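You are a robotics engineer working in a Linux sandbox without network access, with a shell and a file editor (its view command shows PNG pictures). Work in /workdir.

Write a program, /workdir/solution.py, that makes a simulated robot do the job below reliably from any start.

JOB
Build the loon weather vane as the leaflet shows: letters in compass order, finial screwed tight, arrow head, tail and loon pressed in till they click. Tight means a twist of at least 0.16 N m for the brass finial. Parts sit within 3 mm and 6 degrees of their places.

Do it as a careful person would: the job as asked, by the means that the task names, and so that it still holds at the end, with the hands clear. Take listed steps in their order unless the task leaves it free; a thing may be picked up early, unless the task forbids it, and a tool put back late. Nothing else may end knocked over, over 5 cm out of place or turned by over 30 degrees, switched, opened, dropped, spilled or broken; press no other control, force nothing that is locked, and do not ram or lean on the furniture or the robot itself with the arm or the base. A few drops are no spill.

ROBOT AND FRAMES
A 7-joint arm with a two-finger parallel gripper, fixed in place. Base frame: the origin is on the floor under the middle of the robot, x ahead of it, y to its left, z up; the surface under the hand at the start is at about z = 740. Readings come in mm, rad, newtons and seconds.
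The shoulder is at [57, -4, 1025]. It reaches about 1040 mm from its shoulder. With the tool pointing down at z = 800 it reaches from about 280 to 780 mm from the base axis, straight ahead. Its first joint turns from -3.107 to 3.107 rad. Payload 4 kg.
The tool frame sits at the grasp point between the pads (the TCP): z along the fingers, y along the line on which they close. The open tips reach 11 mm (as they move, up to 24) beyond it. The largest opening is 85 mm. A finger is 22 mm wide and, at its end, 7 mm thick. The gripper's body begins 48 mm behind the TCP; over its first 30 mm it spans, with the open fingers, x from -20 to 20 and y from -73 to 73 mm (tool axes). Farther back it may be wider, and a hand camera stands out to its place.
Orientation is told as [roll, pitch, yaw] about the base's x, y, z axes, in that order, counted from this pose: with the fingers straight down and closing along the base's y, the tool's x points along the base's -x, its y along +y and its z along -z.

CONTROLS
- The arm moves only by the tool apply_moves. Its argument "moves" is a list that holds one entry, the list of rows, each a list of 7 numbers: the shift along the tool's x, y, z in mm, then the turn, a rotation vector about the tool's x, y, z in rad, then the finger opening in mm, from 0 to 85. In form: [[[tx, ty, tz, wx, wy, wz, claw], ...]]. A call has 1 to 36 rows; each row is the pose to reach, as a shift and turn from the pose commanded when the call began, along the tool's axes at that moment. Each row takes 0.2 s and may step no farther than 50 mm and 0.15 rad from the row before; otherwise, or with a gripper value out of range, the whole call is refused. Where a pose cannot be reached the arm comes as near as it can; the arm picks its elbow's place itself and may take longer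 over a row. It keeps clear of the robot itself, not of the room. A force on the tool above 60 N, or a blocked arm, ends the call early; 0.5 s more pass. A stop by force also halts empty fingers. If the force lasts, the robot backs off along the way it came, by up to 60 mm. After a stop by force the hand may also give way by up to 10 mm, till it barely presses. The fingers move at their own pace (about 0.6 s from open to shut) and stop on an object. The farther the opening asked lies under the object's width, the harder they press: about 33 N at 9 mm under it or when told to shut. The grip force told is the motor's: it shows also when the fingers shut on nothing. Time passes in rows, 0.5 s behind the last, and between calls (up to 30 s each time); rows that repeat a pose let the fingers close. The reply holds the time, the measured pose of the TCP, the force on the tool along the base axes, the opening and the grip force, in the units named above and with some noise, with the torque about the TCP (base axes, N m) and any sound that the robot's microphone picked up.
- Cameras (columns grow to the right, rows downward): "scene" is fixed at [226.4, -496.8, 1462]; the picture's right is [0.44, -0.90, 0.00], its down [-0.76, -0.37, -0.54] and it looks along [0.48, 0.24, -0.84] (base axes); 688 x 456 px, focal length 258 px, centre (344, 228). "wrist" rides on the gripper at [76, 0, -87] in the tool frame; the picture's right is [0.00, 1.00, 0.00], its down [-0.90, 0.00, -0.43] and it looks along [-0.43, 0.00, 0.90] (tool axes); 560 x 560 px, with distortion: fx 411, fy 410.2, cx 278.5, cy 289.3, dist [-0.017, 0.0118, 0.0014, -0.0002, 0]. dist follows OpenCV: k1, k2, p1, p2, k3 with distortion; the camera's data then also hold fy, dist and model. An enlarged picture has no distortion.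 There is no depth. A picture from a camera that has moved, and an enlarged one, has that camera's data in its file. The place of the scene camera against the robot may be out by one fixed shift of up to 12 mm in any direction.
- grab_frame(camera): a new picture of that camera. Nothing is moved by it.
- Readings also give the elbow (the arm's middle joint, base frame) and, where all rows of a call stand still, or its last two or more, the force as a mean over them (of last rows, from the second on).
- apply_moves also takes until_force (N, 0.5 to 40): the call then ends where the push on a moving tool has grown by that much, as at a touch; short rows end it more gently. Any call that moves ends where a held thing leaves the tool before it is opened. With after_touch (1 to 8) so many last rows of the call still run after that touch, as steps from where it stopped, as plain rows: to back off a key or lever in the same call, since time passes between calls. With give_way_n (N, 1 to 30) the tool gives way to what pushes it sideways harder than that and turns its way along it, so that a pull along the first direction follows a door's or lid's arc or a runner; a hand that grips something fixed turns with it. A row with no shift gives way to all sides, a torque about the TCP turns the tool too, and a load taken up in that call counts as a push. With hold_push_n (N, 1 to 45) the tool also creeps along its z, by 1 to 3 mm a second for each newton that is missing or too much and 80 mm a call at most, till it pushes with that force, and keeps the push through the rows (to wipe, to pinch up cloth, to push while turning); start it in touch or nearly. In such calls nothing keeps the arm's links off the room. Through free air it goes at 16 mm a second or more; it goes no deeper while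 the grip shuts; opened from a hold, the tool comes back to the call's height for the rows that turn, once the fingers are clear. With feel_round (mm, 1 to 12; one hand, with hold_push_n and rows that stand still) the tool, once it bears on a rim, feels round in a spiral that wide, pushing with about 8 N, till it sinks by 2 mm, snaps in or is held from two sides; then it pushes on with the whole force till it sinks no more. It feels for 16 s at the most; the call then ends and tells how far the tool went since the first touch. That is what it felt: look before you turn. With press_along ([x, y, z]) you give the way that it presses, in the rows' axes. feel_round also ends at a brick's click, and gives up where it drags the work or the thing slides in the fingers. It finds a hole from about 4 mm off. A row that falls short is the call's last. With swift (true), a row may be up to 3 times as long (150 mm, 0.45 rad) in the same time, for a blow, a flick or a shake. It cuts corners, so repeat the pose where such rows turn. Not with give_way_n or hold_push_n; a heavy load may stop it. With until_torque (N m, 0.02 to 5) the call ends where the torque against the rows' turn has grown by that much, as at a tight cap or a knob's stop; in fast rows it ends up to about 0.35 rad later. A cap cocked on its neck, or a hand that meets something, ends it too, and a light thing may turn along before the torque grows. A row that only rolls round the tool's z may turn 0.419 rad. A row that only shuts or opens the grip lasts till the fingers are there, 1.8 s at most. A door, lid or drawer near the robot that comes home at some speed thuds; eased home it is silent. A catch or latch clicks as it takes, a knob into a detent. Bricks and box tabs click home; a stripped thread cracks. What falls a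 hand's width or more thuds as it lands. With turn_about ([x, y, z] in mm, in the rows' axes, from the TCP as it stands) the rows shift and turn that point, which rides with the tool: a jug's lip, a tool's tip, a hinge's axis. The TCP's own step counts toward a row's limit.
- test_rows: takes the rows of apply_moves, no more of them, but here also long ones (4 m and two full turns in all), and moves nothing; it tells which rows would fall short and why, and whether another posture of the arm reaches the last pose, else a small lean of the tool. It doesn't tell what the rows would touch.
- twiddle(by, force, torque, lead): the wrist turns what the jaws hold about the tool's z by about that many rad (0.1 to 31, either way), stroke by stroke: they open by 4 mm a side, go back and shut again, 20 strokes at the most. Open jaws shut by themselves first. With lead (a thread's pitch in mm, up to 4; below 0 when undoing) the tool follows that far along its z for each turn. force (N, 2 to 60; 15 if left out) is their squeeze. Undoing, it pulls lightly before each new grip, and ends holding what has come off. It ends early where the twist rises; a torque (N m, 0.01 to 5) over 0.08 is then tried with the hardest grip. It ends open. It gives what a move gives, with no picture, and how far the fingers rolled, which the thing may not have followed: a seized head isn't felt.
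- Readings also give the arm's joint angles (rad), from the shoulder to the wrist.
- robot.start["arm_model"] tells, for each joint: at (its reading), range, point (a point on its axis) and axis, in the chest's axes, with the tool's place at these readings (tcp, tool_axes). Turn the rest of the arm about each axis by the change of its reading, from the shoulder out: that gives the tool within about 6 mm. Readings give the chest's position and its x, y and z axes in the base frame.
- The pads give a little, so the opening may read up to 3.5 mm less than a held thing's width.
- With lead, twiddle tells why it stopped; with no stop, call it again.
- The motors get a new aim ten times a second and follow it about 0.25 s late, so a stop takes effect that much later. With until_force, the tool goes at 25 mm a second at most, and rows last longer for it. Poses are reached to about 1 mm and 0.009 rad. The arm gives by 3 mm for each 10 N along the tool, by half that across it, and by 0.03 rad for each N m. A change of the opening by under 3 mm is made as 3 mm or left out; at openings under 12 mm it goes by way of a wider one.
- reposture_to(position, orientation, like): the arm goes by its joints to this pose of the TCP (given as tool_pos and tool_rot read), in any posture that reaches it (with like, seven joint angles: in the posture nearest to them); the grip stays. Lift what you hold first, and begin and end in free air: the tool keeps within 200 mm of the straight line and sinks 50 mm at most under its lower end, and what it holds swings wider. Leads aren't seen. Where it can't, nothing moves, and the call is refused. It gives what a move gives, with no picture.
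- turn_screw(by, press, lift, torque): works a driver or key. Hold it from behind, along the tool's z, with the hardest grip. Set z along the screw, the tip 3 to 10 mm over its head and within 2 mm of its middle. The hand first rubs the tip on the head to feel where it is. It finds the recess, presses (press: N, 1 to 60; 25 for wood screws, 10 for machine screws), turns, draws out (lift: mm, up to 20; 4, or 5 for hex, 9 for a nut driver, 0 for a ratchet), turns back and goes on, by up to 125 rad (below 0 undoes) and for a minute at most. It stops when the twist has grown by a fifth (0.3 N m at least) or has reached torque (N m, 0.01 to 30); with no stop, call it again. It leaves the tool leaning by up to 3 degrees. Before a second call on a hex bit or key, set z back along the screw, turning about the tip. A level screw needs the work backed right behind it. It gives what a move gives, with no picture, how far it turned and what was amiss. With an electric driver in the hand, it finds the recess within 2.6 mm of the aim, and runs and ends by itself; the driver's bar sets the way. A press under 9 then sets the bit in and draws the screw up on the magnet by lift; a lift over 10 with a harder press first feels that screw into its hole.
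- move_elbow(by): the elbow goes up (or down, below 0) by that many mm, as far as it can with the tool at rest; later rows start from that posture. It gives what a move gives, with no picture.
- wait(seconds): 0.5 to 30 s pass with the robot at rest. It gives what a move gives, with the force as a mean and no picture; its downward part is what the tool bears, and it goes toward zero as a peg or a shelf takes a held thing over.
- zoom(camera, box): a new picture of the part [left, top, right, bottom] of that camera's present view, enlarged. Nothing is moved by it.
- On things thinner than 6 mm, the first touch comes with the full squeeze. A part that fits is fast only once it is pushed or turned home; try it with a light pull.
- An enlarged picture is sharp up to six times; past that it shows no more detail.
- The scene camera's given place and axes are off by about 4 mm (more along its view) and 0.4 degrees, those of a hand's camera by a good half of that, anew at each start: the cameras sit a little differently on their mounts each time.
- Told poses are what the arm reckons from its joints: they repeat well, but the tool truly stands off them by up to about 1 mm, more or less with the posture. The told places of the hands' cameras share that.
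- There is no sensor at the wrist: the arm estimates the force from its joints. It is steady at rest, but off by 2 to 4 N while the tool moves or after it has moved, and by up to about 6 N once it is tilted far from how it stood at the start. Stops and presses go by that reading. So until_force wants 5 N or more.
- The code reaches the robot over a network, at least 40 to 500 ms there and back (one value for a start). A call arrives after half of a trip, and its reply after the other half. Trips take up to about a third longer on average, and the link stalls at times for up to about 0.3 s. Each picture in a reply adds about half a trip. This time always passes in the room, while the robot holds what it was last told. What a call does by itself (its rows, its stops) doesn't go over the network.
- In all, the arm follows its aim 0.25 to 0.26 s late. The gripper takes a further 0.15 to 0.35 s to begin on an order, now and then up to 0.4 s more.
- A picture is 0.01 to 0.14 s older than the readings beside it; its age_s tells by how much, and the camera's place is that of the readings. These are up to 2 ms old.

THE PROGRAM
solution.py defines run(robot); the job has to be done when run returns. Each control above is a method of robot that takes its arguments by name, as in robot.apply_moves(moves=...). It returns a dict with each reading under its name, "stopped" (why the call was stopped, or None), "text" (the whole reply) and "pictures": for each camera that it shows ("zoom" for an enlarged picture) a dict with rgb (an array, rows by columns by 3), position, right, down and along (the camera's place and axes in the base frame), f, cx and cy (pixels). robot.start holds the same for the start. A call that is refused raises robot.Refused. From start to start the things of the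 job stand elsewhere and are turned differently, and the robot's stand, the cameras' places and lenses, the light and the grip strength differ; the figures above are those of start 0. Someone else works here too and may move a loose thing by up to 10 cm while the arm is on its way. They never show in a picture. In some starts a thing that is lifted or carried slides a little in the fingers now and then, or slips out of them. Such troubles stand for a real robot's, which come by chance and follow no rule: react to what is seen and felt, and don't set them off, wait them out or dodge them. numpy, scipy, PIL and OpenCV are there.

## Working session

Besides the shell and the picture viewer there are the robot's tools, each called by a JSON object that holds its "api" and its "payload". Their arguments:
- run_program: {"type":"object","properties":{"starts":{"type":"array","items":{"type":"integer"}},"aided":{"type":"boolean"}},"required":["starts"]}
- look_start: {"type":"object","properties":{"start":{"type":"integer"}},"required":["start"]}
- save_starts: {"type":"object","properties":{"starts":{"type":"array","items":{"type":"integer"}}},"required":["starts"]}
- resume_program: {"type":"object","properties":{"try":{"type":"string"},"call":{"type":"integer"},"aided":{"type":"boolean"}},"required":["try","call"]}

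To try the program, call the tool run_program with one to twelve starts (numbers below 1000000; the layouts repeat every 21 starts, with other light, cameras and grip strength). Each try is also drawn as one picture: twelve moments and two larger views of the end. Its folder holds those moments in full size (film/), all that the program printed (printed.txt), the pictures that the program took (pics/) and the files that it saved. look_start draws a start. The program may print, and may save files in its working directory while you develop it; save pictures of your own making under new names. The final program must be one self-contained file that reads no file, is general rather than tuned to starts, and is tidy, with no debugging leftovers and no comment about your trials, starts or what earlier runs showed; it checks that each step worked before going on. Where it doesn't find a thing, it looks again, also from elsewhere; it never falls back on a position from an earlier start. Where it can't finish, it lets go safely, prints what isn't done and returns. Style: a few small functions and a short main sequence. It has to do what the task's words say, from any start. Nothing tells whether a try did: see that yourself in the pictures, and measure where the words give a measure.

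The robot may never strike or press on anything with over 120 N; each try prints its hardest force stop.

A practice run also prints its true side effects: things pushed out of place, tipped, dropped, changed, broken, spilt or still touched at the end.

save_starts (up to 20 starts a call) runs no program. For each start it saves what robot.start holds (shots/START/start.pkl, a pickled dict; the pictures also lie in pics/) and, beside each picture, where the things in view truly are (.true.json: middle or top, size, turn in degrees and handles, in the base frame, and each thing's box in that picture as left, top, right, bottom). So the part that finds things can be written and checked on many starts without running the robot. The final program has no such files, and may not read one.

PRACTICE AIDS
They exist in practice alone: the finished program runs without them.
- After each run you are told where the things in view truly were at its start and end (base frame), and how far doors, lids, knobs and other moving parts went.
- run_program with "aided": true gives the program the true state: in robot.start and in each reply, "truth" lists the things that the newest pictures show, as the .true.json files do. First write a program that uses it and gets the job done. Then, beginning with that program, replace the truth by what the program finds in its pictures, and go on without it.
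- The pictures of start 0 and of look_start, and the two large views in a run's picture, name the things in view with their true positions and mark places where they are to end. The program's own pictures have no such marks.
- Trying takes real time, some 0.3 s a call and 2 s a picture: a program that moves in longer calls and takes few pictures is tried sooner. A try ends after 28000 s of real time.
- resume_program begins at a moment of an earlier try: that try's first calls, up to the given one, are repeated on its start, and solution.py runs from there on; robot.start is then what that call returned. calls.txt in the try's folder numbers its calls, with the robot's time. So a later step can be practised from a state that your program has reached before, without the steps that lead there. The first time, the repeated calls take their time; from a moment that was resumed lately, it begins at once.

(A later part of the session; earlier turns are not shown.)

```bash
cd /workdir && cat src/g_find.py src/i_main.py
```

```text
# ---------------------------------------------------------------- finding things

def table_colours(view):
    """Where the picture shows the table's light wood and where the blue strips on its ends."""
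    hue, saturation, value = cv2.split(cv2.cvtColor(cv2.blur(view.rgb, (3, 3)) / np.float32(255), cv2.COLOR_RGB2HSV))
    wood = (hue > 28) & (hue < 60) & (saturation > 0.18)
    wood &= value > 0.55 * np.percentile(value * wood, 98)
    return np.dstack([wood, (hue > 190) & (hue < 235) & (saturation > 0.18)]).astype(np.float32)


def find_table(views):
    """The pose of the table's top: x points away from the robot, y to the end that stands at the wall."""
    cell, half = 10, np.array(TABLE_SIZE) / 2
    x, y = np.abs(grid_on(np.eye(4), *(half // cell * cell + 50), cell)[..., :2]).transpose(2, 0, 1)
    top = (x < half[0]) & (y < half[1])
    strips = top & (y > half[1] - 44)
    pattern = np.dstack([np.where(top & ~strips, 1, -2), np.where(strips, 5, -1)]).astype(np.float32)
    ground = grid_on(shift(z=TABLE_TOP), 1500, 1500, cell)
    seen = sum(view.shows(ground)[..., None] * (sample(table_colours(view), view.project(ground)) - np.float32([0.3, 0.1]))
               for view in views)
    trials = []
    for yaw in np.radians(np.arange(-60, 61, 1.0)):
        grid = grid_on(turn("z", yaw) @ shift(700, 0, TABLE_TOP), 700, 1200, cell)
        scores = cv2.matchTemplate(sample(seen, (grid[..., 1::-1] + 1500) / cell), pattern, cv2.TM_CCORR)
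        middle = np.unravel_index(scores.argmax(), scores.shape) + np.array(x.shape) // 2
        trials.append((scores.max(), shift(*grid[tuple(middle)]) @ turn("z", yaw)))
    return max(trials, key=lambda trial: trial[0])[1]


def ramp(values, zero, one):
    return np.clip((values - zero) / (one - zero), 0, 1)


def cover(groups, size):
    """A mask of the convex hulls of these groups of pixels."""
    mask = np.zeros(size, np.uint8)
    for group in filter(len, groups):
        corners = np.clip(group.reshape(-1, 2) * 16, -1e7, 1e7).astype(np.int32)
        cv2.fillConvexPoly(mask, cv2.convexHull(corners), 1, shift=4)
    return mask


class Overview:
    """The table's part of a view, sorted into materials by how its colours differ from the wood's."""

    def __init__(self, view, table):
        self.view, self.size = view, view.rgb.shape[:2]
        self.open, between_strips = self.area(table, 20), self.area(table, 70)
        self.open[self.behind(view.screens)] = 0
        tone = np.log(cv2.GaussianBlur(view.rgb.astype(np.float32), (0, 0), 1) + 8)
        tone = np.dstack([tone[..., 0] - tone[..., 1], tone[..., 2] - tone[..., 1], tone[..., 1]])
        wood, strips = cv2.split(table_colours(view))
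        self.wood = np.mean(wood * self.open)
        red, blue, light = cv2.split(tone - (np.median(tone[wood * self.open > 0], axis=0) if self.wood else 0))
        grey = ramp(blue, 0.08, 0.18) * ramp(red, 0.12, 0.04)
        grey *= np.maximum(between_strips, 1 - cv2.dilate(strips, np.ones((7, 7))))
        redness = ramp(red + 0.55 * blue, -0.03, 0.05)
        materials = {"iron": grey * ramp(light, -0.2, -0.4), "white": grey * ramp(light, -0.45, -0.25),
                     "copper": ramp(red, 0.14, 0.28) * redness, "brass": ramp(blue, -0.2, -0.4) * (1 - redness),
                     "glare": ramp(light, 0.08, 0.16) * ramp(blue, 0.0, 0.06)}
        self.materials = {material: np.uint8(255 * likeness) for material, likeness in materials.items()}

    def area(self, table, end_margin):
        spots = grid_on(table, TABLE_SIZE[0] / 2, TABLE_SIZE[1] / 2 - end_margin, 4)
        return cover([self.view.project(spots[self.view.shows(spots, -30)])], self.size)

    def behind(self, triangles):
        return cv2.dilate(cover(self.view.project(triangles), self.size), np.ones((9, 9))) > 0

    def blank(self, name, pose):
        """Leaves a known thing out; of the mast, on whose plate a part may lie, only its own colours."""
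        for mask in (self.materials["iron"], self.materials["glare"]) if name == "mast" else (self.open,):
            mask[self.behind(apply(pose, SHAPES[name].triangles))] = 0

    def seen(self, material, points):
        """For each point, how much it looks like the material and whether it is in sight."""
        pixels, clear = self.view.project(points), 255 - self.materials["glare"] * (material != "white")
        sight = sample(self.open * clear, pixels) / 255 * self.view.shows(points, 0)
        return np.dstack([sample(self.materials[material], pixels) / 255 * sight, sight]).astype(np.float32)


MATERIALS = {"iron": ("mast", "cross", "shaft", "loon"), "copper": ("large ball", "small ball", "tail", "head"),
             "brass": ("finial", "sleeve", *"NESW"), "white": ("leaflet", "ring")}
MATERIAL_OF = {name: material for material, names in MATERIALS.items() for name in names}


class Silhouette:
    """The pieces of a part that have its material, lying on the table in one of the ways it can."""

    def __init__(self, name, rest):
        pieces = SHAPES[name].pieces[:2 if name == "mast" else None]
        if name == "ring":
            pieces = [np.roll(pieces[0], k, axis=1)[:, :5] for k in range(0, 32, 4)]
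        pieces = [apply(rest, piece).reshape(-1, 3) for piece in pieces]
        corners = np.concatenate(pieces)
        self.middle = (corners.min(0) + corners.max(0)) / 2
        self.pieces, self.rest = [piece - self.middle for piece in pieces], shift(*-self.middle) @ rest
        self.radius = np.linalg.norm(corners - self.middle, axis=1).max()
        self.material, self.cell = MATERIAL_OF[name], max(1.4, self.radius / 42)
        self.half = int(1.25 * self.radius / self.cell) + 4
        period = 2 * PI / (TURNS.get(name, 1) if upright(rest) else 1)
        self.yaws = np.arange(0, period - 0.01, 0.27 if self.radius < 50 else 0.15)
        if name in ("shaft", "leaflet"):
            self.yaws = np.arange(0, period, 0.08) if name == "shaft" else np.arange(-5, 6) * 0.06

    def mask(self, eye, yaw):
        """The shadow that it casts on the level of its middle when lit from eye, which is told from there."""
        pieces = [apply(turn("z", yaw), piece) for piece in self.pieces]
        flat = [eye + (piece - eye) * eye[2] / np.maximum(eye[2] - piece[:, 2:], 20) for piece in pieces]
        side = 2 * self.half + 1
        mask = cover([3 * (piece[:, 1::-1] / self.cell + self.half) + 1 for piece in flat], (3 * side, 3 * side))
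        return cv2.resize(mask.astype(np.float32), (side, side), interpolation=cv2.INTER_AREA)

    def spots(self, overviews, table):
        """The places where most of its material shows."""
        grid = grid_on(table @ shift(z=self.middle[2]), *np.array(TABLE_SIZE) / 2, 4)
        seen = sum(overview.seen(self.material, grid) for overview in overviews)
        likeness = seen[..., 0] / np.maximum(seen[..., 1], 1)
        blur = 0.1 * self.cell * np.sqrt(self.mask(np.array([0, 300, 600]), 0).sum())
        amount = cv2.GaussianBlur(likeness, (0, 0), blur) - cv2.GaussianBlur(likeness, (0, 0), 2.2 * blur)
        peaks = (amount == cv2.dilate(amount, np.ones((9, 9)))) & (amount > 0.005)
        return grid[peaks][np.argsort(-amount[peaks])[:16]]

    def match(self, overviews, spot):
        """Its overlap with its material in the pictures where that is largest near spot, and that pose."""
        steps = int(0.7 * self.radius / self.cell)
        grid = grid_on(shift(*spot), *[(self.half + steps) * self.cell] * 2, self.cell)
        sights = {}
        for overview in overviews:
            if overview.view.shows(grid[::8, ::8]).any():
                eye = tuple(overview.view.eye - spot)
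                sights[eye] = sights.get(eye, 0) + overview.seen(self.material, grid)
        size = [fft.next_fast_len(len(grid), True)] * 2
        sights = {eye: fft.rfft2(seen.transpose(2, 0, 1), size) for eye, seen in sights.items()}
        best = 0.0, shift(*spot) @ self.rest
        for yaw in self.yaws if sights else ():
            common, total = 0, 0
            for eye, (likeness, sight) in sights.items():
                mask = self.mask(np.array(eye), yaw)
                inside, halo = fft.rfft2(np.stack([mask, cv2.dilate(mask, np.ones((7, 7))) - mask]), size).conj()
                common, total = common + likeness * inside, total + sight * inside + likeness * halo
            common, total = fft.irfft2(np.stack([common, total]), size)[:, :2 * steps + 1, :2 * steps + 1]
            overlap = common / (total + 0.25 * mask.sum())
            if overlap.max() > best[0]:
                offset = (np.array(np.unravel_index(overlap.argmax(), overlap.shape)) - steps) * self.cell
                best = overlap.max(), shift(*spot) @ shift(*offset) @ turn("z", yaw) @ self.rest
        return best


def matches(overviews, table, name, rests):
    """The likely poses of a part, each with a score from its colour and its edges."""
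    shape, rough, found = SHAPES[name], [], []
    for rest in rests:
        silhouette = Silhouette(name, rest)
        rough += [silhouette.match(overviews, spot) for spot in silhouette.spots(overviews, table)]
    rough.sort(key=lambda match: -match[0])
    for overlap, pose in [match for match in rough[:8] if match[0] > max(0.15, 0.6 * rough[0][0])]:
        views = [overview.view for overview in overviews if overview.view.shows(apply(pose, shape.points), 10).any()]
        for yaw in (0,) if name in (*TURNS, "leaflet") and upright(pose) else (0, PI):
            turned = nudged(pose, shift(*apply(pose, shape.middle)), (0, 0, 0, 0, 0, yaw))
            reach = 30 if name == "leaflet" else 7
            turned, share = fit(shape, turned, views, (reach, reach, 0, 0, 0, 0.13 if shape.radius < 100 else 0.06), tries=1)
            found.append((overlap * share, name, turned))
    return found


def lying(name, tilt):
    """The part tilted like this and resting on the table."""
    return shift(z=-apply(tilt, SHAPES[name].corners)[:, 2].min()) @ tilt


def on_edges(name):
    """The ways in which a flat part can stand on a side of its outline without tipping."""
    hull, middle = ConvexHull(SHAPES[name].corners[:, ::2].round(1)), SHAPES[name].points[:, ::2].mean(0)
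    sides = zip(hull.equations, hull.points[hull.simplices])
    return [lying(name, turn("y", np.arctan2(x, -z))) for (x, z, _), (a, b) in sides
            if np.linalg.norm(b - a) > 15 and (middle - a) @ (b - a) > 0 > (middle - b) @ (b - a)]


def rests(name, fallen):
    """The ways in which a thing is laid out, and those in which it may lie after a fall."""
    on_side = [lying(name, turn("x", way * PI / 2)) for way in (1, -1)]
    if name in STANDS:
        sag = shift(z=0.4) @ turn("y", 0.045) if name == "head" else np.eye(4)
        return [shift(z=stand_height(name)) @ sag] + (on_side + on_edges(name)) * fallen
    if name == "finial":
        return on_side[:1] + [np.eye(4)] * fallen
    return [np.eye(4)] + on_side[:{"ring": 0, "cross": 0, "shaft": 2}.get(name, 1)] * fallen


def best_of(found, least):
    """The best poses such that no two things share a name or a place."""
    poses = {}
    for score, name, pose in sorted(found, key=lambda match: -match[0]):
        apart = all(np.linalg.norm(middle_of(name, pose) - middle_of(*other)) > 24 for other in poses.items())
        if score > least and apart and name not in poses:
            poses[name] = pose
    return poses


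def lookout(point):
    """A pose high up from which the hand's camera looks out at this point of the table."""
    reach = np.linalg.norm((point - SHOULDER)[:2])
    radius = np.clip(reach - 200, 380, 520)
    lean = CAMERA_TILT + np.arctan2(reach - radius + 15, 560)
    return shift(*SHOULDER[:2], TABLE_TOP + 450) @ turn("z", azimuth(point)) @ shift(radius) @ aimed(0, lean)


def viewing(arm, point, heading, slant, distance):
    """The tool's pose in which the camera looks at a point, slanting from straight down towards heading."""
    tool = aimed(heading, CAMERA_TILT + slant)
    return shift(*point - apply(tool @ arm.mount, (0, 0, distance))) @ tool


def scan_from(arm, tool):
    """Goes to a lookout and takes enlarged pictures of all that it shows of the table."""
    arm.travel(tool)
    whole, views = arm.expected_view(arm.tool), []
    pixels = whole.project(grid_on(arm.things["table"], *np.array(TABLE_SIZE) / 2 + 40, 20))
    for corner in itertools.product(range(3), repeat=2):
        tile = len(whole.rgb) / 3 * np.r_[corner, np.add(corner, 1)]
        if np.all((pixels > tile[:2]) & (pixels < tile[2:]), axis=-1).sum() > 20:
            views.append(arm.zoom(tile))
            views[-1].screens = arm.hand_screens(arm.tool)
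    return views


def searching(arm):
    """Yields lookouts, each showing most of what has been seen least, first near where the lost things were."""
    table, screens, options = arm.things["table"], arm.screens(None), []
    cells = grid_on(table @ shift(z=10), *np.array(TABLE_SIZE) / 2 - 15, 30).reshape(-1, 3)
    wanted = 0.003 + sum(np.exp(-np.linalg.norm((cells - place)[:, :2], axis=1) / 90) for place in arm.lost.values())
    for spot, heading, slant in itertools.product(grid_on(table, 240, 480, 160).reshape(-1, 3), range(6), (-0.4, 0.15, 0.55)):
        tool = viewing(arm, spot, azimuth(spot) + heading * PI / 3, slant, 520)
        if Obstacles({"table": table}).strain([tool], arm.bodies()) < 0.2:
            view = arm.expected_view(tool)
            shown = view.shows(cells, 25) & (np.linalg.norm(cells - view.eye, axis=1) < 680)
            shown[shown] = ~hidden(view, cells[shown], np.concatenate([screens, arm.hand_screens(tool)]))
            options.append((tool, view.eye, shown))
    while options:
        tool, eye, shown = max(options, key=lambda option: wanted @ option[2])
        wanted = np.where(shown, 0.25, 1) * wanted
        options = [option for option in options if np.linalg.norm(option[1] - eye) > 130]
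        yield tool


def side_view(arm, name, elsewhere=False):
    """The easiest pose from which the camera has a clear, slanting view of a part."""
    pose, options = arm.things[name], []
    middle, points, screens = middle_of(name, pose), apply(pose, SHAPES[name].points[::7]), arm.screens(name)
    joints, eye = joints_for(arm.tool), arm.expected_view(arm.tool).eye
    for heading, slant in itertools.product(np.arange(18) * PI / 9, (-0.95, -0.75, -0.45, 0.4, 0.6, 0.8)):
        tool = viewing(arm, middle, heading, slant, 280)
        view = arm.expected_view(tool)
        if leeway(tool) > 0 and np.linalg.norm(view.eye - eye) > 150 * elsewhere:
            blocked = hidden(view, points, np.concatenate([screens, arm.hand_screens(tool)])).mean()
            sight = unit(view.eye - middle) @ pose[:3, :3]
            facing = np.hypot(*sight[:2]) if name in TURNS else abs(sight[1])
            options.append((tool, 4 * (blocked + 1 - facing) + 0.15 * np.abs(joints_for(tool) - joints).max(), [tool]))
    tool = Obstacles(arm.things, arm.held).easiest(options, arm.bodies())[1]
    if tool is None:
< truncated lines 262-319 >
...get(name, np.eye(4))
        arm.find(name, min(turned_alike(name, poses[0]), key=lambda pose: angle_between(pose, known)))
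    finds = find_parts(overviews, table, {name: rests(name, name in arm.fallen) for name in ORDER if name in lost}, 0.12)
    arm.things.update({name: poses[0] for name, poses in finds.items()})
    unsure = [name for name in finds if name in (*arm.fallen, *STANDS, "shaft", "finial")]
    try:
        found = [match for name in sorted(unsure, key=lambda name: azimuth(arm.things[name][:3, 3]))
                 for match in look_closer(arm, name, finds[name], lost)]
    finally:
        sure = {name: pose for name, pose in ((name, arm.things.pop(name)) for name in finds) if name not in unsure}
    for name, pose in {**sure, **best_of(found, 0.47)}.items():
        backwards = name == "W" and upright(pose) and pose[:3, 0] @ table[:3, 1] > 0
        arm.find(name, pose @ turn("z", PI * backwards))


def survey(arm):
    """Finds the table, the leaflet, the mast and the parts from four lookouts along the table."""
    table = arm.things["table"]
    places = [apply(table, (-110, y, 0)) for y in (-450, -150, 150, 450)]
    places.sort(key=lambda place: -place[1] * apply(inverse(table), arm.tool[:3, 3])[1])
    views = [view for place in places for view in scan_from(arm, lookout(place))]
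    arm.things["table"] = find_table(views)
    find_lost(arm, views)


def search(arm):
    """Looks for the lost things from one place after another; what doesn't show up may have fallen over."""
    if not arm.held:
        arm.grip(WIDEST)
    lookouts = searching(arm)
    for _ in range(5):
        find_lost(arm, [view for tool in itertools.islice(lookouts, 2) for view in scan_from(arm, tool)])
        arm.fallen.update(arm.lost)
        if not arm.lost:
            return
    raise Setback("can't find the " + " and the ".join(arm.lost))


# ---------------------------------------------------------------- building the vane

def facing(pose, direction):
    """The pose of the cross or the mast, turned by quarters till its x is nearest to this direction."""
    return min(turned_alike("cross", pose), key=lambda turned: abs(wrap(yaw_of(turned) - direction)))


def seats_for(things, name, north):
    """The poses that the part may have on the vane; north is the direction of the cross's arm for the N."""
    if name in ORNAMENT_PLACES:
        return [things["shaft"] @ shift(ORNAMENT_PLACES[name], 0, SOCKET_TOP)]
    if name in STACK:
        seat = things["mast"] @ shift(z=STACK[name])
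        if name == "shaft":
            return [shift(*seat[:3, 3]) @ turn("z", yaw_of(facing(things["mast"], north - PI / 2)))]
        return turned_alike(name, seat)
    bar = facing(things["cross"], north - "NESW".index(name) * PI / 2)
    return [bar @ shift(CROSS_REACH, 0, SOCKET_TOP) @ turn("z", PI if name in "SW" else 0)]


def depth_of(name):
    """How far above its seat a part can first meet the vane."""
    return MAST_TOP - STACK[name] if name in STACK else {"head": 35, "tail": 31}.get(name, TAB_LENGTH + 4)


def rise_of(name):
    return depth_of(name) + (5 if name == "finial" else 12)


def direct_move(things, name, north):
    grasps = None
    if name == "finial":
        grasps = [Grasp(shift(z=21) @ aimed(0, lean) @ shift(z=17 - tip_at(27)), 27, 50 * lean)
                  for lean in np.arange(9) * 0.015]
    return choose_move(things, name, seats_for(things, name, north), rise_of(name), grasps)


def choose_north(things):
    """The arm of the cross for the N that makes the letters and the arrow easiest to put on."""
    def trouble(north):
        later = {**things, "cross": things["mast"] @ shift(z=STACK["cross"])}
        later["shaft"] = seats_for(later, "shaft", north)[0]
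        moves = [direct_move(later, name, north) for name in STANDS if name in things]
        arrow = Bodies([np.concatenate([apply(seats_for(later, name, north)[0], SHAPES[name].points)
                                        for name in ORNAMENT_PLACES])])
        gap = arrow.distances(apply(things["leaflet"], SHAPES["leaflet"].points), 40.0).min()
        return sum(move.cost if move else 20 for move in moves) + (40 - gap) ** 2 / 100
    return min(yaw_of(things["mast"]) + np.arange(4) * PI / 2, key=trouble)


def fetch(arm, name):
    """Takes the part in a grasp that leads to its seat, setting it down on the way if none does from where it lies."""
    for _ in range(3):
        move = direct_move(arm.things, name, arm.north)
        if move:
            return pick(arm, name, move)
        move = choose_detour(arm.things, name, lambda things: direct_move(things, name, arm.north))
        pick(arm, name, move)
        set_down(arm, move.seats)
    raise Setback(f"found no grasp for the {name}")


def levelled(things, name):
    """The pose of the cross or the shaft without the tilt and shift that its play allows."""
    return shift(*apply(things["mast"], (0, 0, STACK[name]))) @ turn("z", yaw_of(things[name]))


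def peek_at(arm, host, entry):
    """Pictures of the stud or socket under the held part, from the pose on either side that shows it best."""
    points, hover = apply(arm.things[host], SHAPES[host].points), arm.tool
    points = points[np.argsort(np.linalg.norm(points - entry, axis=1))[:40]]
    obstacles, bodies, screens, views = Obstacles(arm.things, arm.held), arm.bodies(), arm.screens(host), []
    level = turn("z", yaw_of(hover @ turn("z", -PI / 2)) + PI / 2)
    for side in (-1, 1):
        options = []
        for step in itertools.product((-50, -25, 0, 25), (20 * side, 40 * side), (0, 20)):
            tool = shift(*apply(level, step)) @ hover
            view = arm.expected_view(tool)
            unseen = hidden(view, points, np.concatenate([screens, arm.hand_screens(tool)])) | ~view.shows(points, 30)
            options.append((tool, 5 * unseen.mean() + (abs(step[0]) + step[2] - abs(step[1])) / 150,
                            between(hover, tool, 12)[::-1]))
        peek = obstacles.easiest(options, bodies)[1]
        if peek is not None:
            arm.slide(peek, 25)
            views.append(arm.look(entry - (0, 0, 8), 70, host))
    arm.slide(hover, 25)
    return views


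def measure_entry(arm, host, entry):
    """Corrects the pose of the mast, the cross or the shaft from close to where the held part is to enter."""
    views = peek_at(arm, host, entry)
    if host == "mast":
        pose, share = fit(SHAPES[host], arm.things[host], views, (8, 8, 0.9, 0, 0, 0), shift(*entry))
    else:
        pose = levelled(arm.things, host)
        hub = shift(*middle_of(host, pose)) @ turn("z", np.arctan2(*(entry - pose[:3, 3])[1::-1]))
        pose, share = fit(SHAPES[host], pose, views, (3, 0.9, 0.5, 0.015, 0.045, 0.065), hub)
    if share < CLEAR:
        arm.lose("mast")
        raise Setback(f"the {host} isn't where it was")
    arm.note(host, pose)


def level_seats(arm):
    """The held part's seats, upright and at the height that they have when nothing tips in its play."""
    host = HOSTS[arm.held]
    height = arm.things["mast"][2, 3] + (STACK[arm.held] if host == "mast" else STACK[host] + SOCKET_TOP)
    return [shift(*seat[:2, 3], height) @ turn("z", yaw_of(seat)) for seat in seats_for(arm.things, arm.held, arm.north)]


def line_up(arm):
    """Brings the held part over its entry and measures both; gives its seat."""
    name, host = arm.held, HOSTS[arm.held]
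    hover_over(arm, level_seats(arm), rise_of(name), 20)
    seat = hover_over(arm, level_seats(arm), rise_of(name))
    measure_entry(arm, host, apply(seat, (0, 0, depth_of(name) if host == "mast" else 0)))
    measure_held(arm)
    return min(level_seats(arm), key=lambda pose: angle_between(pose, seat))


def press_home(arm):
    """Presses harder and harder until the tab snaps in; tells whether it did or, failing a sound, resists a pull."""
    for force in (12, 18, 25, 32):
        if "snap" in arm.sounds:
            break
        arm.slide(shift(z=-force / 2 - 8) @ arm.tool, 1.5, until_force=force)
        arm.slide(shift(z=1) @ arm.tool)
    return "snap" in arm.sounds or not arm.slide(shift(z=20) @ arm.tool, 1.5, until_force=8)


def screw_tight(arm):
    """Turns the finial down until it resists the twist; tells whether it did."""
    tight = False
    for _ in range(6):
        if not tight:
            arm.command("twiddle", by=25, force=25, torque=0.24, lead=1.0)
            tight = "twist" in str(arm.reading["stopped"])
    if not tight:
        arm.grip(0)
    return tight


def measure_mast(arm):
    """Looks from above where the mast stands, as it may have been pushed."""
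    arm.travel(lookout(arm.things["mast"][:3, 3]))
    if not measure(arm, "mast", (12, 12, 0, 0, 0, 0.06), least=0.4):
        arm.lose("mast")
        raise Setback("the mast isn't where it was")


def insert(arm):
    """Seats the held part; where it lands on a rim it is drawn back and aimed anew. Gives the seat."""
    name = arm.held
    forces, enough = [8, 14] if name in STANDS else [8], 9 if name == "finial" else 4
    for nudge in (0, 0, 2, -2, 4, -4):
        seat = line_up(arm)
        hover, arm.sounds = arm.tool, ""
        aside = nudge * unit(np.cross(hover[:3, 1], UP))
        if bring_down(arm, shift(*aside) @ seat, depth_of(name), forces, enough):
            if screw_tight(arm) if name == "finial" else name not in ORNAMENT_PLACES or press_home(arm):
                return seat
        arm.slide(shift(z=hover[2, 3] - arm.tool[2, 3]) @ arm.tool, 5, until_force=20)
        measure_mast(arm)
    raise Setback(f"the {name} doesn't go home")


def seen_at(arm, name, seat):
    """Tells whether the part shows at this seat, whose host may tip; if not, it sticks askew above it or is lost."""
    spread, hub = (2, 2, 3, 0.015, 0.015, 0 if name in ROUND else 0.1), None
    if name in STANDS:
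        spread, hub = (2.5, 2.5, 1.5, 0.1, 0.1, 0.05), levelled(arm.things, HOSTS[name]) @ shift(z=10)
    for look in range(3):
        arm.things[name] = seat
        if look or name in STANDS:
            arm.travel(side_view(arm, name, elsewhere=look > 0))
        if measure(arm, name, spread, hub) and abs(arm.things[name][2, 3] - seat[2, 3]) < (4 if name in STACK else 12):
            arm.things[name] = arm.things[name] if name in STACK else seat
            return True
    arm.things[name] = shift(z=12) @ seat
    if not measure(arm, name, (12, 2, 12, 0.1, 0.39, 0.13), arm.things[name] @ shift(*SHAPES[name].middle), 0.56):
        arm.lose(name, fallen=True)
    return False


def put_on(arm, name):
    if arm.held != name:
        if name in ORNAMENT_PLACES:
            point_arrow_east(arm, 0.3)
        fetch(arm, name)
    seat = insert(arm)
    release(arm)
    arm.things[name] = seat if name in STACK else seats_for(arm.things, name, arm.north)[0]
    if name not in ORNAMENT_PLACES and not seen_at(arm, name, arm.things[name]):
        raise Setback(f"the {name} isn't on its seat")
    arm.built.append(name)


def measure_swing(arm):
    """Finds where the shaft, which turns freely, points now; gives its level pose."""
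    measure_mast(arm)
    arm.note("shaft", levelled(arm.things, "shaft"))
    if not measure(arm, "shaft", (0.9, 0.9, 0.5, 0.01, 0.04, PI), arm.things["shaft"] @ shift(z=14), 0.4):
        arm.lose("mast")
        raise Setback("the shaft isn't where it was")
    return levelled(arm.things, "shaft")


def point_arrow_east(arm, tolerance):
    """Looks where the arrow points and swings it back by its bar if that is too far from east."""
    grasps = [Grasp(shift(-80, 0, 11) @ aimed(heading, lean) @ shift(z=6 - tip_at(8)), 8, abs(lean))
              for heading in FACES for lean in np.arange(-3, 7) * 0.13]
    for _ in range(4):
        pose = measure_swing(arm)
        swing = wrap(yaw_of(seats_for(arm.things, "shaft", arm.north)[0]) - yaw_of(pose))
        if abs(swing) < tolerance:
            return
        arc = [pose @ turn("z", angle) for angle in np.linspace(0, np.clip(swing, -1.2, 1.2), 13)]
        move = choose_move(arm.things, "shaft", arc[-1:], 0, grasps)
        if move is None:
            break
        reach_for(arm, "shaft", move.grasp)
        on_shaft = inverse(levelled(arm.things, "shaft")) @ arm.tool
        arm.follow([step @ on_shaft for step in arc[1:]], until_force=10)
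        arm.note("shaft", arm.tool @ inverse(on_shaft))
        release(arm)
    print("The arrow does not point east.")


def check_vane(arm):
    """Looks the finished vane over; a letter or an ornament that has come off counts as loose again."""
    point_arrow_east(arm, 0.035)
    for name in STANDS:
        if not seen_at(arm, name, arm.things[name]):
            arm.built.remove(name)
            raise Setback(f"the {name} has come off")


def get_ready(arm):
    """Checks the hand's camera and finds the table, on which everything is still to be found."""
    arm.calibrate()
    views = [View(p["rgb"], camera_of(p), p["f"], (p["cx"], p["cy"])) for p in arm.robot.start["pictures"].values()]
    arm.things["table"] = find_table(views)
    arm.lost = dict.fromkeys(("leaflet", "mast", *ORDER), arm.things["table"][:3, 3])


def take_stock(arm):
    """Finds what is lost; a part that slipped over the vane may have fallen onto its seat."""
    arm.rise()
    if "mast" not in arm.things:
        survey(arm)
    name = next((name for name in ORDER if name not in arm.built), None)
    if name in arm.fallen & arm.lost.keys() - {"finial", *ORNAMENT_PLACES} and "mast" not in arm.lost:
        seat = seats_for(arm.things, name, arm.north)[0]
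        if np.linalg.norm((arm.lost[name] - seat[:3, 3])[:2]) < 60:
            del arm.lost[name]
            arm.built += [name] * seen_at(arm, name, seat)
    if arm.lost:
        search(arm)
    if "cross" not in arm.built:
        arm.north = choose_north(arm.things)
    if "shaft" in arm.built:
        point_arrow_east(arm, PI if arm.held else 0.3)


def stand_clear(arm):
    """Puts away what is still in the fingers and raises the hand."""
    for step in (put_away, Arm.rise)[not arm.held:]:
        try:
            step(arm)
        except (Setback, arm.robot.Refused) as setback:
            print("Setback:", setback)


def run(robot):
    arm, setbacks, stuck_with = Arm(robot), [], None
    get_ready(arm)
    while len(setbacks) < 25 and not (len(setbacks) >= 4 and len(set(setbacks[-4:])) == 1):
        try:
            take_stock(arm)
            for name in ORDER:
                if name not in arm.built:
                    put_on(arm, name)
            check_vane(arm)
            break
        except (Setback, robot.Refused) as setback:
            print("Setback:", setback)
            setbacks.append(str(setback))
            if arm.held and arm.held == stuck_with:
                stand_clear(arm)
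            stuck_with = arm.held
    stand_clear(arm)
    missing = [name for name in ORDER if name not in arm.built]
    print("Not done: " + ", ".join(missing) if missing else "The weather vane is built.")
```

```bash
cd /workdir && sed -n 258,322p src/g_find.py; cat dev/debug.py; cat dev/lg.sh dev/ev.sh dev/res.py; ls; ls -d */ | head -30
```

```text
            facing = np.hypot(*sight[:2]) if name in TURNS else abs(sight[1])
            options.append((tool, 4 * (blocked + 1 - facing) + 0.15 * np.abs(joints_for(tool) - joints).max(), [tool]))
    tool = Obstacles(arm.things, arm.held).easiest(options, arm.bodies())[1]
    if tool is None:
        raise Setback(f"found no view of the {name}")
    return tool


def fit_to_all(name, pose, views, spread, frame=None):
    """Fits a part to several views; each scores it apart, as they don't quite agree on its place."""
    pose, share = fit(SHAPES[name], pose, views, spread, frame, 3)
    if len(views) > 1:
        share = np.mean([fit(SHAPES[name], pose, [view], (2.5, 2.5, 0, 0, 0, 0), tries=1)[1] for view in views])
    return share, name, pose


def look_closer(arm, name, poses, lost):
    """Scores the likely poses of a part, and of the lost letters that it might be, by pictures from the side."""
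    middle, views, found = middle_of(name, poses[0]), [], []
    for look in range(1 + (name in arm.fallen)):
        arm.travel(side_view(arm, name, elsewhere=look > 0))
        views.append(arm.look(middle, 2 * SHAPES[name].radius + 35, name))
    names = [other for other in "NESW" if other in lost] if name in "NESW" and upright(poses[0]) else [name]
    for other, pose, yaw in itertools.product(names, poses, (0, PI)):
        pose = nudged(pose, shift(*middle_of(name, pose)), (0, 0, 0, 0, 0, yaw))
        frame = shift(*middle_of(name, pose)) @ turn("z", yaw_of(pose))
        found.append(fit_to_all(other, pose, views, (8, 8, 0, 0, 0, 0.13), frame))
    found.sort(key=lambda match: -match[0])
    for _, other, pose in found[:4] if name in arm.fallen and found[0][0] < 0.66 else ():
        share, other, pose = fit_to_all(other, shift(z=6) @ pose, views, (6, 6, 9, 0.38, 0.38, 0.13))
        found.append((share - 0.06, other, pose))
    return found


def find_parts(overviews, table, wanted, least):
    """The likely poses, best first, of things that are given with the ways they may rest.

    Each find is blanked out, which uncovers the less plain ones.
    """
    poses, new = {}, True
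    while new:
        found = [match for name in wanted if name not in poses for match in matches(overviews, table, name, wanted[name])]
        new = best_of(found, max([least] + [0.45 * match[0] for match in found]))
        for name, best in new.items():
            poses[name] = [best]
            for _, other, pose in sorted(found, key=lambda match: -match[0]):
                if other == name and np.linalg.norm(middle_of(name, pose) - middle_of(name, best)) < 24:
                    poses[name] += [pose] * all(np.abs(pose[2, :3] - known[2, :3]).max() > 0.1 for known in poses[name])
            for overview in overviews:
                overview.blank(name, best)
    return poses


def find_lost(arm, views):
    """Finds what these pictures show of the lost things, and looks closer where a pose doesn't show from afar."""
    table, lost = arm.things["table"], set(arm.lost)
    overviews = [overview for overview in (Overview(view, table) for view in views) if overview.wood > 0.03]
    for name, overview in itertools.product(arm.things.keys() & SHAPES.keys() - lost - {arm.held}, overviews):
        overview.blank(name, arm.things[name])
    furniture = {"leaflet": [turn("z", yaw_of(table) - PI / 2)], "mast": [np.eye(4)]}
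    for name, poses in find_parts(overviews, table, {name: furniture[name] for name in furniture if name in lost}, 0.04).items():
        known = arm.things.get(name, np.eye(4))
        arm.find(name, min(turned_alike(name, poses[0]), key=lambda pose: angle_between(pose, known)))
    finds = find_parts(overviews, table, {name: rests(name, name in arm.fallen) for name in ORDER if name in lost}, 0.12)
    arm.things.update({name: poses[0] for name, poses in finds.items()})
# ---- development only
import pickle as _pk, time as _tm
np.set_printoptions(precision=2,suppress=True,linewidth=190)
TN={'mast':'weather vane mast','large ball':'large copper ball','cross':'compass cross','N':'north letter','E':'east letter','S':'south letter','W':'west letter','small ball':'small copper ball','sleeve':'long brass sleeve','shaft':'arrow shaft','ring':'white bearing ring','finial':'brass finial','tail':'arrow tail','loon':'loon figure','head':'arrow head','leaflet':'leaflet'}
_print=print
def log(*a):
    with open('log.txt','a') as f: _print(*a,file=f)
NT={b:a for a,b in TN.items()}; ARM=[None]; LAST={}; HELD={}; TRUTH={}; _N=[0]; SAVE_VIEWS=True
def true_pose(n):
    t=TRUTH[TN[n]]; R=turn('z',np.radians(t['yaw']))
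    if t['tilt']>60: R=R@(turn('y',PI/2) if n=='finial' else turn('x',PI/2))
    elif n=='head': R=R@turn('y',np.radians(t['tilt']))
    return shift(*t['centre'])@R@shift(*-SHAPES[n].middle)
def _name(shape): return next((n for n,s in SHAPES.items() if s.middle is shape.middle),'other')
_fit=fit; QUIET=[False]
def fit(shape,pose,views,spread,frame=None,tries=5):
    P,q=_fit(shape,pose,views,spread,frame,tries)
    if QUIET[0] or not views: return P,q
    n=_name(shape); _N[0]+=1; F=shift(*apply(pose,shape.middle)) if frame is None else frame
    d=untwist(inverse(F)@P@inverse(pose)@F); t=TRUTH.get(TN.get(n))
    log(f'  fit{_N[0]:03d} {n} q={q:.2f} d={d[:3]} w={np.degrees(d[3:])} at={apply(P,shape.middle)} yaw={np.degrees(yaw_of(P)):.1f}', f"true={t['centre']} {t['yaw']} {t['tilt']}" if t else '')
    if SAVE_VIEWS:
        ims=[]
        for v in views[:2]:
            im=np.ascontiguousarray((255*(v.rgb/255.)**(1/1.3)).astype(np.uint8)); p,_=outline(shape,P,v,500)
            for u in v.project(apply(P,p)): cv2.circle(im,tuple(np.round(u*8).astype(int)),5,(0,255,0),-1,cv2.LINE_AA,3)
            ims.append(im)
        tag=f"f{_N[0]:03d}_{n.replace(' ','')}"
        cv2.imwrite(tag+'.jpg',np.concatenate(ims,1)[...,::-1])
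        _pk.dump(dict(name=n,edges=shape.edges if isinstance(shape,Tracing) else None,pose=pose,result=P,spread=spread,frame=frame,truth=t,views=[(cv2.imencode('.png',v.rgb)[1],v.camera,v.focal,v.centre,v.screens.astype(np.float32),v.focus,v.depth) for v in views]),open(tag+'.pkl','wb'))
    return P,q
_matches=matches
def matches(overviews,table,name,rests):
    QUIET[0]=True; r=_matches(overviews,table,name,rests); QUIET[0]=False
    log('  match',name,[(round(float(m[0]),2),middle_of(name,m[2]).round().tolist(),round(np.degrees(yaw_of(m[2])))) for m in sorted(r,key=lambda m:-m[0])[:3]])
    return r
class Spy:
    def __init__(s,robot):
        s._r=robot; s.start=robot.start; s.Refused=robot.Refused; s._n=globals().get('FIRST',0); s._note(robot.start)
    def _note(s,r):
        out=[]
        for t in r.get('truth') or []:
            TRUTH[t['name']]=t; n=NT.get(t['name'],t['name']); c=np.array(t['centre']); a=ARM[0]
            if a is not None and a.held==n and 'tool_pos' in r:
                T=shift(*r['tool_pos']); T[:3,:3]=Rotation.from_euler('xyz',r['tool_rot']).as_matrix(); T=T@turn('y',PI)
                l=apply(inverse(T),c); old=HELD.get(n)
                if old is None or np.abs(l-old).max()>1.8: HELD[n]=l; out.append(f"   * in hand {n} {l} tilt={t['tilt']} yaw={t['yaw']} belief={apply(a.in_hand,SHAPES[n].middle)}")
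                LAST.pop(n,None)
            else:
                HELD.pop(n,None); old=LAST.get(n)
                if old is None: LAST[n]=t
                elif np.abs(c-old['centre']).max()>1.5 or (abs(wrap(t['yaw']-old['yaw'],360))>1.5 and n not in ROUND) or abs(t['tilt']-old['tilt'])>1.5:
                    LAST[n]=t; out.append(f"   * moved {n} {old['centre']} {old['yaw']} {old['tilt']} -> {t['centre']} {t['yaw']} {t['tilt']}")
        return out
    def __getattr__(s,k):
        f=getattr(s._r,k)
        def call(**kw):
            r=f(**kw); out=s._note(r); s._n+=1
            if 'tool_pos' in r:
                rows=kw.get('moves',[[]])[0]; opts={a:b for a,b in kw.items() if a not in('moves','like','position','orientation')}
                head=r['text'].split('clock')[0].strip()[:260].replace('\n',' ')
                extra={a:b for a,b in r.items() if a not in ('stopped','text','clock','tool_pos','tool_rot','contact_force','ft_torque','grip_width','grasp_force','joint angles','elbow','truth','pictures','chest position','chest axes','mean force') and not a.startswith('joints allow')}
                log(f"#{s._n} t={r['clock']:.0f} {k[:7]} n={len(rows)} {opts or ''} p={np.array(r['tool_pos'])} F={np.array(r['contact_force'])} T={np.array(r['ft_torque'])} g={r['grip_width']}/{r['grasp_force']} q={np.array(r['joint angles'])}",r['stopped'] or '',head,extra or '')
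            for o in out: log(o)
            return r
        return call
_pick=pick
def pick(arm,name,m):
    g=m.grasp.tool; log(f'PICK {name} cost={m.cost:.2f} at={g[:3,3]} w={m.grasp.width} lean={np.degrees(np.arcsin(g[2,0])):.0f} q={joints_for(m.pose@g)}')
    return _pick(arm,name,m)
_refit=refit_held
def refit_held(arm,*a):
    old=arm.in_hand; r=_refit(arm,*a)
    if arm.in_hand is not old:
        d=untwist(shift(z=-12)@arm.in_hand@inverse(old)@shift(z=12)); log(f'  SLID d={d[:3]} w={np.degrees(d[3:])} belief={apply(arm.in_hand,SHAPES[arm.held].middle)}')
    if not r: log('  NOT SEEN')
    return r
_bring_down=bring_down
def bring_down(arm,seat,*a):
    g=_bring_down(arm,seat,*a); log(f'  GAP {arm.things[arm.held][2,3]-seat[2,3]:.1f}'); return g
def print(*a): _print(*a); log('!!!',*a)
KEYS=('things','built','held','in_hand','mount','opening','north','fallen','lost')
def _save(arm,tag): _pk.dump({**{k:getattr(arm,k) for k in KEYS},'lens':{**arm.lens,'rgb':None}},open(f'state_{arm.robot._n}_{tag.replace(" ","")}.pkl','wb'))
_put_on=put_on
def put_on(arm,name):
    if name==globals().get('STOP'): raise KeyboardInterrupt
    _save(arm,name); log('=====',name,f'cpu={_tm.process_time():.0f}'); _put_on(arm,name)
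_find_lost=find_lost
def find_lost(arm,views):
    log('===== find_lost',list(arm.lost),'fallen',arm.fallen,f'cpu={_tm.process_time():.0f}'); was=list(arm.lost); _find_lost(arm,views)
    log('  FOUND',{n:middle_of(n,arm.things[n]).round(1).tolist() for n in was if n not in arm.lost},'left',list(arm.lost))
_take_stock=take_stock; _SKIP=['STATE' in globals() and not globals().get('STOCK')]
def take_stock(arm):
    if _SKIP[0]: _SKIP[0]=False; return
    _save(arm,'stock'); log('===== stock',f'cpu={_tm.process_time():.0f}'); _take_stock(arm)
_set_down=set_down
def set_down(arm,seats):
    log('SETDOWN',arm.held,seats[0][:3,3],upright(seats[0])); return _set_down(arm,seats)
_init=Arm.__init__
def _new_init(arm,robot):
    ARM[0]=None
    if 'STATE' in globals():
        import base64
        S=_pk.loads(base64.b64decode(STATE)); S['lens']['rgb']=np.zeros((560,560,3),np.uint8)
        arm.robot=Spy(robot); arm.sounds=''; arm.fallen=set(); arm.lost={}; arm.grasp=Grasp(np.eye(4),0,0); arm.__dict__.update(S); arm.tracing=SHAPES.get(arm.held); arm.command('wait',seconds=0.5)
    else: _init(arm,Spy(robot))
    ARM[0]=arm
Arm.__init__=_new_init
if 'STATE' in globals():
    def get_ready(arm): pass
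# practice drops: DROP = {part: height in mm above the pick at which the fingers open}
_pick2=pick
def pick(arm,name,m):
    _pick2(arm,name,m)
    D=globals().get('DROP',{})
    if name in D:
        h=D.pop(name); log('DROP',name,h)
        arm.follow(climb(arm.tool,arm.tool[2,3]+h))
        arm.held=None; arm.grip(arm.width+25); arm.command('wait',seconds=1.0); arm.grip(0); arm.lose(name,fallen=True)
        raise Setback(f'the {name} slipped out of the fingers (practice)')
_run=run
def run(robot):
    try: _run(robot)
    except KeyboardInterrupt: pass
    except BaseException as e:
        import traceback; log('!!! CRASH',traceback.format_exc()); raise
#!/bin/bash
# lg.sh run [from-pattern] [to-pattern]  : compact log
f=/workdir/runs/$1/log.txt
if [ -n "$2" ]; then awk -v a="$2" -v b="${3:-ZZZZ}" '$0~a{p=1} p&&$0~b&&!($0~a){exit} p' $f; else cat $f; fi | sed -E 's/ q=\[[^]]*\]//; s/ T=\[[^]]*\]//; s/apply_m //; s/ +/ /g; s/\[ /[/g' | cut -c1-${W:-210}
#!/bin/bash
# ev.sh run : events only
grep -nE "^ *\* moved|!!!|GAP|=====|SLID|NOT|PICK|SETDOWN|DROP|FOUND|heard" /workdir/runs/$1/log.txt | sed -E 's/ q=\[[^]]*\]//; s/ T=\[[^]]*\]//; s/ +/ /g; s/\[ /[/g; s/\.0([], ])/\1/g' | cut -c1-${W:-150}
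# res.py run part  -> writes dev/state.py, prints the call number
import sys,glob,pickle,base64
f=sorted(glob.glob(f'/workdir/runs/{sys.argv[1]}/state_*_{sys.argv[2]}.pkl'),key=lambda f:int(f.split('state_')[1].split('_')[0]))[0]; n=int(f.split('state_')[1].split('_')[0])
S=pickle.load(open(f,'rb')); S['lens']={**S['lens'],'rgb':None}
open('/workdir/dev/state.py','w').write(f"FIRST={n}\nSTATE={base64.b64encode(pickle.dumps(S))!r}\n"); print('call',n)
__pycache__
dev
pics
runs
shots
solution.py
src
start0
v
__pycache__/
dev/
pics/
runs/
shots/
src/
start0/
v/
```

```bash
cd /workdir && cat src/d_hand.py
```

```text
# ---------------------------------------------------------------- the robot's build

SHOULDER = np.array([60.0, 0.0, 1025.0])
UPPER_ARM, FOREARM, WRIST = 420.8, 314.3, 309.5
EASY_REACH, FULL_REACH = 728.0, 733.5
JOINT_RANGES = np.array([(-2.9, 2.9), (-0.6, 2.1), (0.1, 2.48), (-2.7, 2.7), (0.3, 2.0), (-2.95, 2.95)])
WIDEST, CAMERA_TILT = 85.0, 0.446


def aimed(heading, lean):
    """The tool with its camera towards heading and its fingers leaning that way from straight down."""
    return turn("z", heading) @ turn("y", -lean) @ turn("x", PI)


def azimuth(point):
    return np.arctan2(point[1] - SHOULDER[1], point[0] - SHOULDER[0])


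def joints_for(pose):
    """The angles of all joints but the third, which stays at zero so that the elbow is up."""
    wrist = apply(pose, (0, 0, -WRIST)) - SHOULDER
    bend = np.arccos(np.clip((wrist @ wrist - UPPER_ARM ** 2 - FOREARM ** 2) / (2 * UPPER_ARM * FOREARM), -1, 1))
    swing = np.arctan2(wrist[1], wrist[0])
    slope = np.arctan2(np.hypot(*wrist[:2]), wrist[2])
    slope -= np.arctan2(FOREARM * np.sin(bend), UPPER_ARM + FOREARM * np.cos(bend))
    rest = turn("y", -slope - bend) @ turn("z", -swing) @ pose @ turn("z", PI)
    return np.array([swing, slope, bend, -np.arctan2(rest[1, 2], rest[0, 2]), np.arccos(np.clip(rest[2, 2], -1, 1)),
                     -np.arctan2(rest[2, 1], -rest[2, 0])])


def links_at(joints):
    """The poses of the elbow, the wrist and the tool."""
    elbow = shift(*SHOULDER) @ turn("z", joints[0]) @ turn("y", joints[1]) @ shift(z=UPPER_ARM)
    wrist = elbow @ turn("y", joints[2]) @ shift(z=FOREARM)
    return elbow, wrist, wrist @ turn("z", -joints[3]) @ turn("y", joints[4]) @ turn("z", PI - joints[5]) @ shift(z=WRIST)


def leeway(pose):
    """How far the joints stay from the ends of their ranges; below zero where the pose is out of reach."""
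    joints, slack = joints_for(pose), FULL_REACH - np.linalg.norm(apply(pose, (0, 0, -WRIST)) - SHOULDER)
    return min(*joints - JOINT_RANGES[:, 0], *JOINT_RANGES[:, 1] - joints, slack / 60)


def tip_at(opening):
    """How far the fingertips, which swing on links, reach beyond the tool's origin."""
    return np.sqrt(57.5 ** 2 - (opening / 2 - 6) ** 2) - 33.5


class Bodies:
    """Convex bodies, each given by points on it."""

    def __init__(self, groups):
        hulls = [ConvexHull(points) for points in groups]
        planes = [np.unique(hull.equations.round(4), axis=0) for hull in hulls]
        self.groups, self.planes = groups, np.concatenate(planes).astype(np.float32)
        self.splits = np.cumsum([len(p) for p in planes[:-1]])
        self.triangles = np.concatenate([hull.points[hull.simplices] for hull in hulls])
        self.corners = np.concatenate([hull.points[hull.vertices] for hull in hulls])

    def distances(self, points, most):
        near = np.all((points > self.corners.min(0) - most) & (points < self.corners.max(0) + most), axis=1)
        heights = self.planes[:, :3] @ points[near].T.astype(np.float32) + self.planes[:, 3:]
        distances = np.full(len(points), most)
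        distances[near] = np.min([body.max(0) for body in np.split(heights, self.splits)], axis=0, initial=most)
        return distances


def corners_of(xs, ys, zs):
    return np.array(list(itertools.product(xs, ys, zs)), float)


@functools.lru_cache(maxsize=None)
def fingers_at(opening, shut=None):
    """The fingers at this opening, with the room that their pads sweep in closing to shut."""
    y, tip = opening / 2, tip_at(opening)
    pad = [corners_of((-x, x), (gap / 2, gap / 2 + 7.5), (tip_at(gap) - 37.5, tip_at(gap) - back))
           for gap in (opening, shut or opening) for x, back in ((11, 2.8), (8.2, 0))]
    finger = [np.concatenate(pad),
              corners_of((-8, 8), (y + 6, y + 13), (tip - 40, tip - 8)),
              np.r_[corners_of((-14, 14), (y + 1, y + 14), (tip - 39,)), corners_of((-14, 14), (y + 32,), (tip - 48,)),
                    corners_of((-20, 20), (7, 20), (-80,)), corners_of((-14, 14), (69,), (tip - 82, tip - 106))]]
    return Bodies(finger + [points * (1, -1, 1) for points in finger])


@functools.lru_cache(maxsize=None)
def hand_at(opening, shut=None):
    palm = np.r_[corners_of((-20, 20), (-20, 20), (-48,)), lathe([(40, -95), (40, -140)], 8).reshape(-1, 3)]
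    camera = apply(shift(76, 0, -87) @ turn("y", -CAMERA_TILT), corners_of((-15, 15), (-15, 15), (-32, 1)))
    fittings = [corners_of((0, 72), (-8, 8), (-126, -102)), corners_of((-60, 0), (-18, 18), (-130, -80)),
                corners_of((0, 76), (-47, 47), (-175, -138))]
    wrist = lathe([(49, -135), (49, -360)], 8).reshape(-1, 3)
    return Bodies(fingers_at(opening, shut).groups + fittings + [palm, camera, wrist])


def finger_pads(opening):
    """The two pads, each a rubber face on a metal plate, for finding the camera's place on the hand."""
    arc, tip = np.linspace(0, PI / 2, 6), tip_at(opening)
    side = np.r_[[(11, tip - 37.5)], np.c_[6.2 + 4.8 * np.cos(arc), tip - 4.8 + 4.8 * np.sin(arc)]]
    return Shape([plate(np.r_[side, side[::-1] * (-1, 1)], thickness) + (0, way * (opening / 2 + y), 0)
                  for way in (-1, 1) for thickness, y in ((1.5, 0.75), (5, 4))])
```

```bash
cd /workdir && ls runs | tail -15; W=190 dev/ev.sh 027_start15 | tail -60
```

```text
024_start6
024_start7
025_start0
025_start1
025_start2
025_start6
025_start7
025_start8
026_start1
027_start11
027_start12
027_start13
027_start14
027_start15
027_start9
2:===== stock cpu=3
10:===== find_lost ['leaflet', 'mast', 'large ball', 'cross', 'W', 'S', 'E', 'N', 'small ball', 'sleeve', 'shaft', 'ring', 'finial', 'head', 'tail', 'loon'] fallen set() cpu=5
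81: FOUND {'leaflet': [864, 336.7, 873.1], 'mast': [632.5, 297.7, 858.5], 'large ball': [399.2, 190.6, 765.5], 'cross': [599.9, 590.6, 750], 'W': [420.8, 595.7, 780.8], 'S': [423.4, 455.6, 7
82:===== large ball cpu=106
83:PICK large ball cost=1.26 at=[-7.32 0. 31.11] w=53 lean=53
87: * moved large ball [400, 191, 765] -172 0 -> [405, 128, 765] -172 0
91:!!! Setback: the large ball isn't where it was
92:===== stock cpu=110
97:===== find_lost ['large ball'] fallen set() cpu=113
99: FOUND {'large ball': [404.8, 128, 765.5]} left []
100:===== large ball cpu=150
101:PICK large ball cost=1.59 at=[-7.32 0. 31.11] w=53 lean=53
113: SLID d=[-0.32 0. -0.01] w=[-0.25 0.33 0.25] belief=[0.08 -0.01 9.22]
128: GAP -0.3
132:===== cross cpu=158
133:PICK cross cost=1.34 at=[40.34 -0. 25.48] w=10 lean=38
167: GAP 1.6
171:===== W cpu=169
172:PICK W cost=0.46 at=[-0. -0. 34.97] w=8 lean=0
184:#157 t=406 apply_m n=15 p=[588.1 436.3 949.2] F=[-1.6 -0.3 -1.1] g=0.0/23.7 stopped in row 10: the held thing left the tool; the commanded pose is now the measured one {'heard': 'thud', 
186:!!! Setback: the W slipped out of the fingers
187:===== stock cpu=171
199:===== find_lost ['W'] fallen {'W'} cpu=177
243: FOUND {'W': [609.7, 628.7, 744.5]} left []
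244:===== W cpu=192
245:PICK W cost=6.04 at=[8.7 16.36 16.95] w=66 lean=-13
257:SETDOWN W [677.11 -146.2 744.5 ] False
258:#203 t=518 apply_m n=36 p=[753.4 117.2 975.4] F=[-1. 2. -1.3] g=39.3/2.6 stopped in row 36: the held thing left the tool; the commanded pose is now the measured one {'heard': 'thud', 'st
262:!!! Setback: the W slipped out of the fingers
263:===== stock cpu=195
268:===== find_lost ['W'] fallen {'W'} cpu=197
296: FOUND {'W': [635.9, 129.9, 744.5]} left []
297:===== W cpu=208
298:PICK W cost=4.85 at=[0. 18.43 52. ] w=46 lean=90
311:!!! Setback: the W slipped out of the fingers
312:===== stock cpu=212
317:===== find_lost ['W'] fallen {'W'} cpu=214
345: FOUND {'W': [624.3, 130.4, 744.5]} left []
346:===== W cpu=222
347:PICK W cost=4.40 at=[0. 18.43 52. ] w=46 lean=90
359:SETDOWN W [420.84 595.66 769. ] True
362:!!! Setback: the W slipped out of the fingers
364:!!! Not done: W, S, E, N, small ball, sleeve, shaft, ring, finial, head, tail, loon
```

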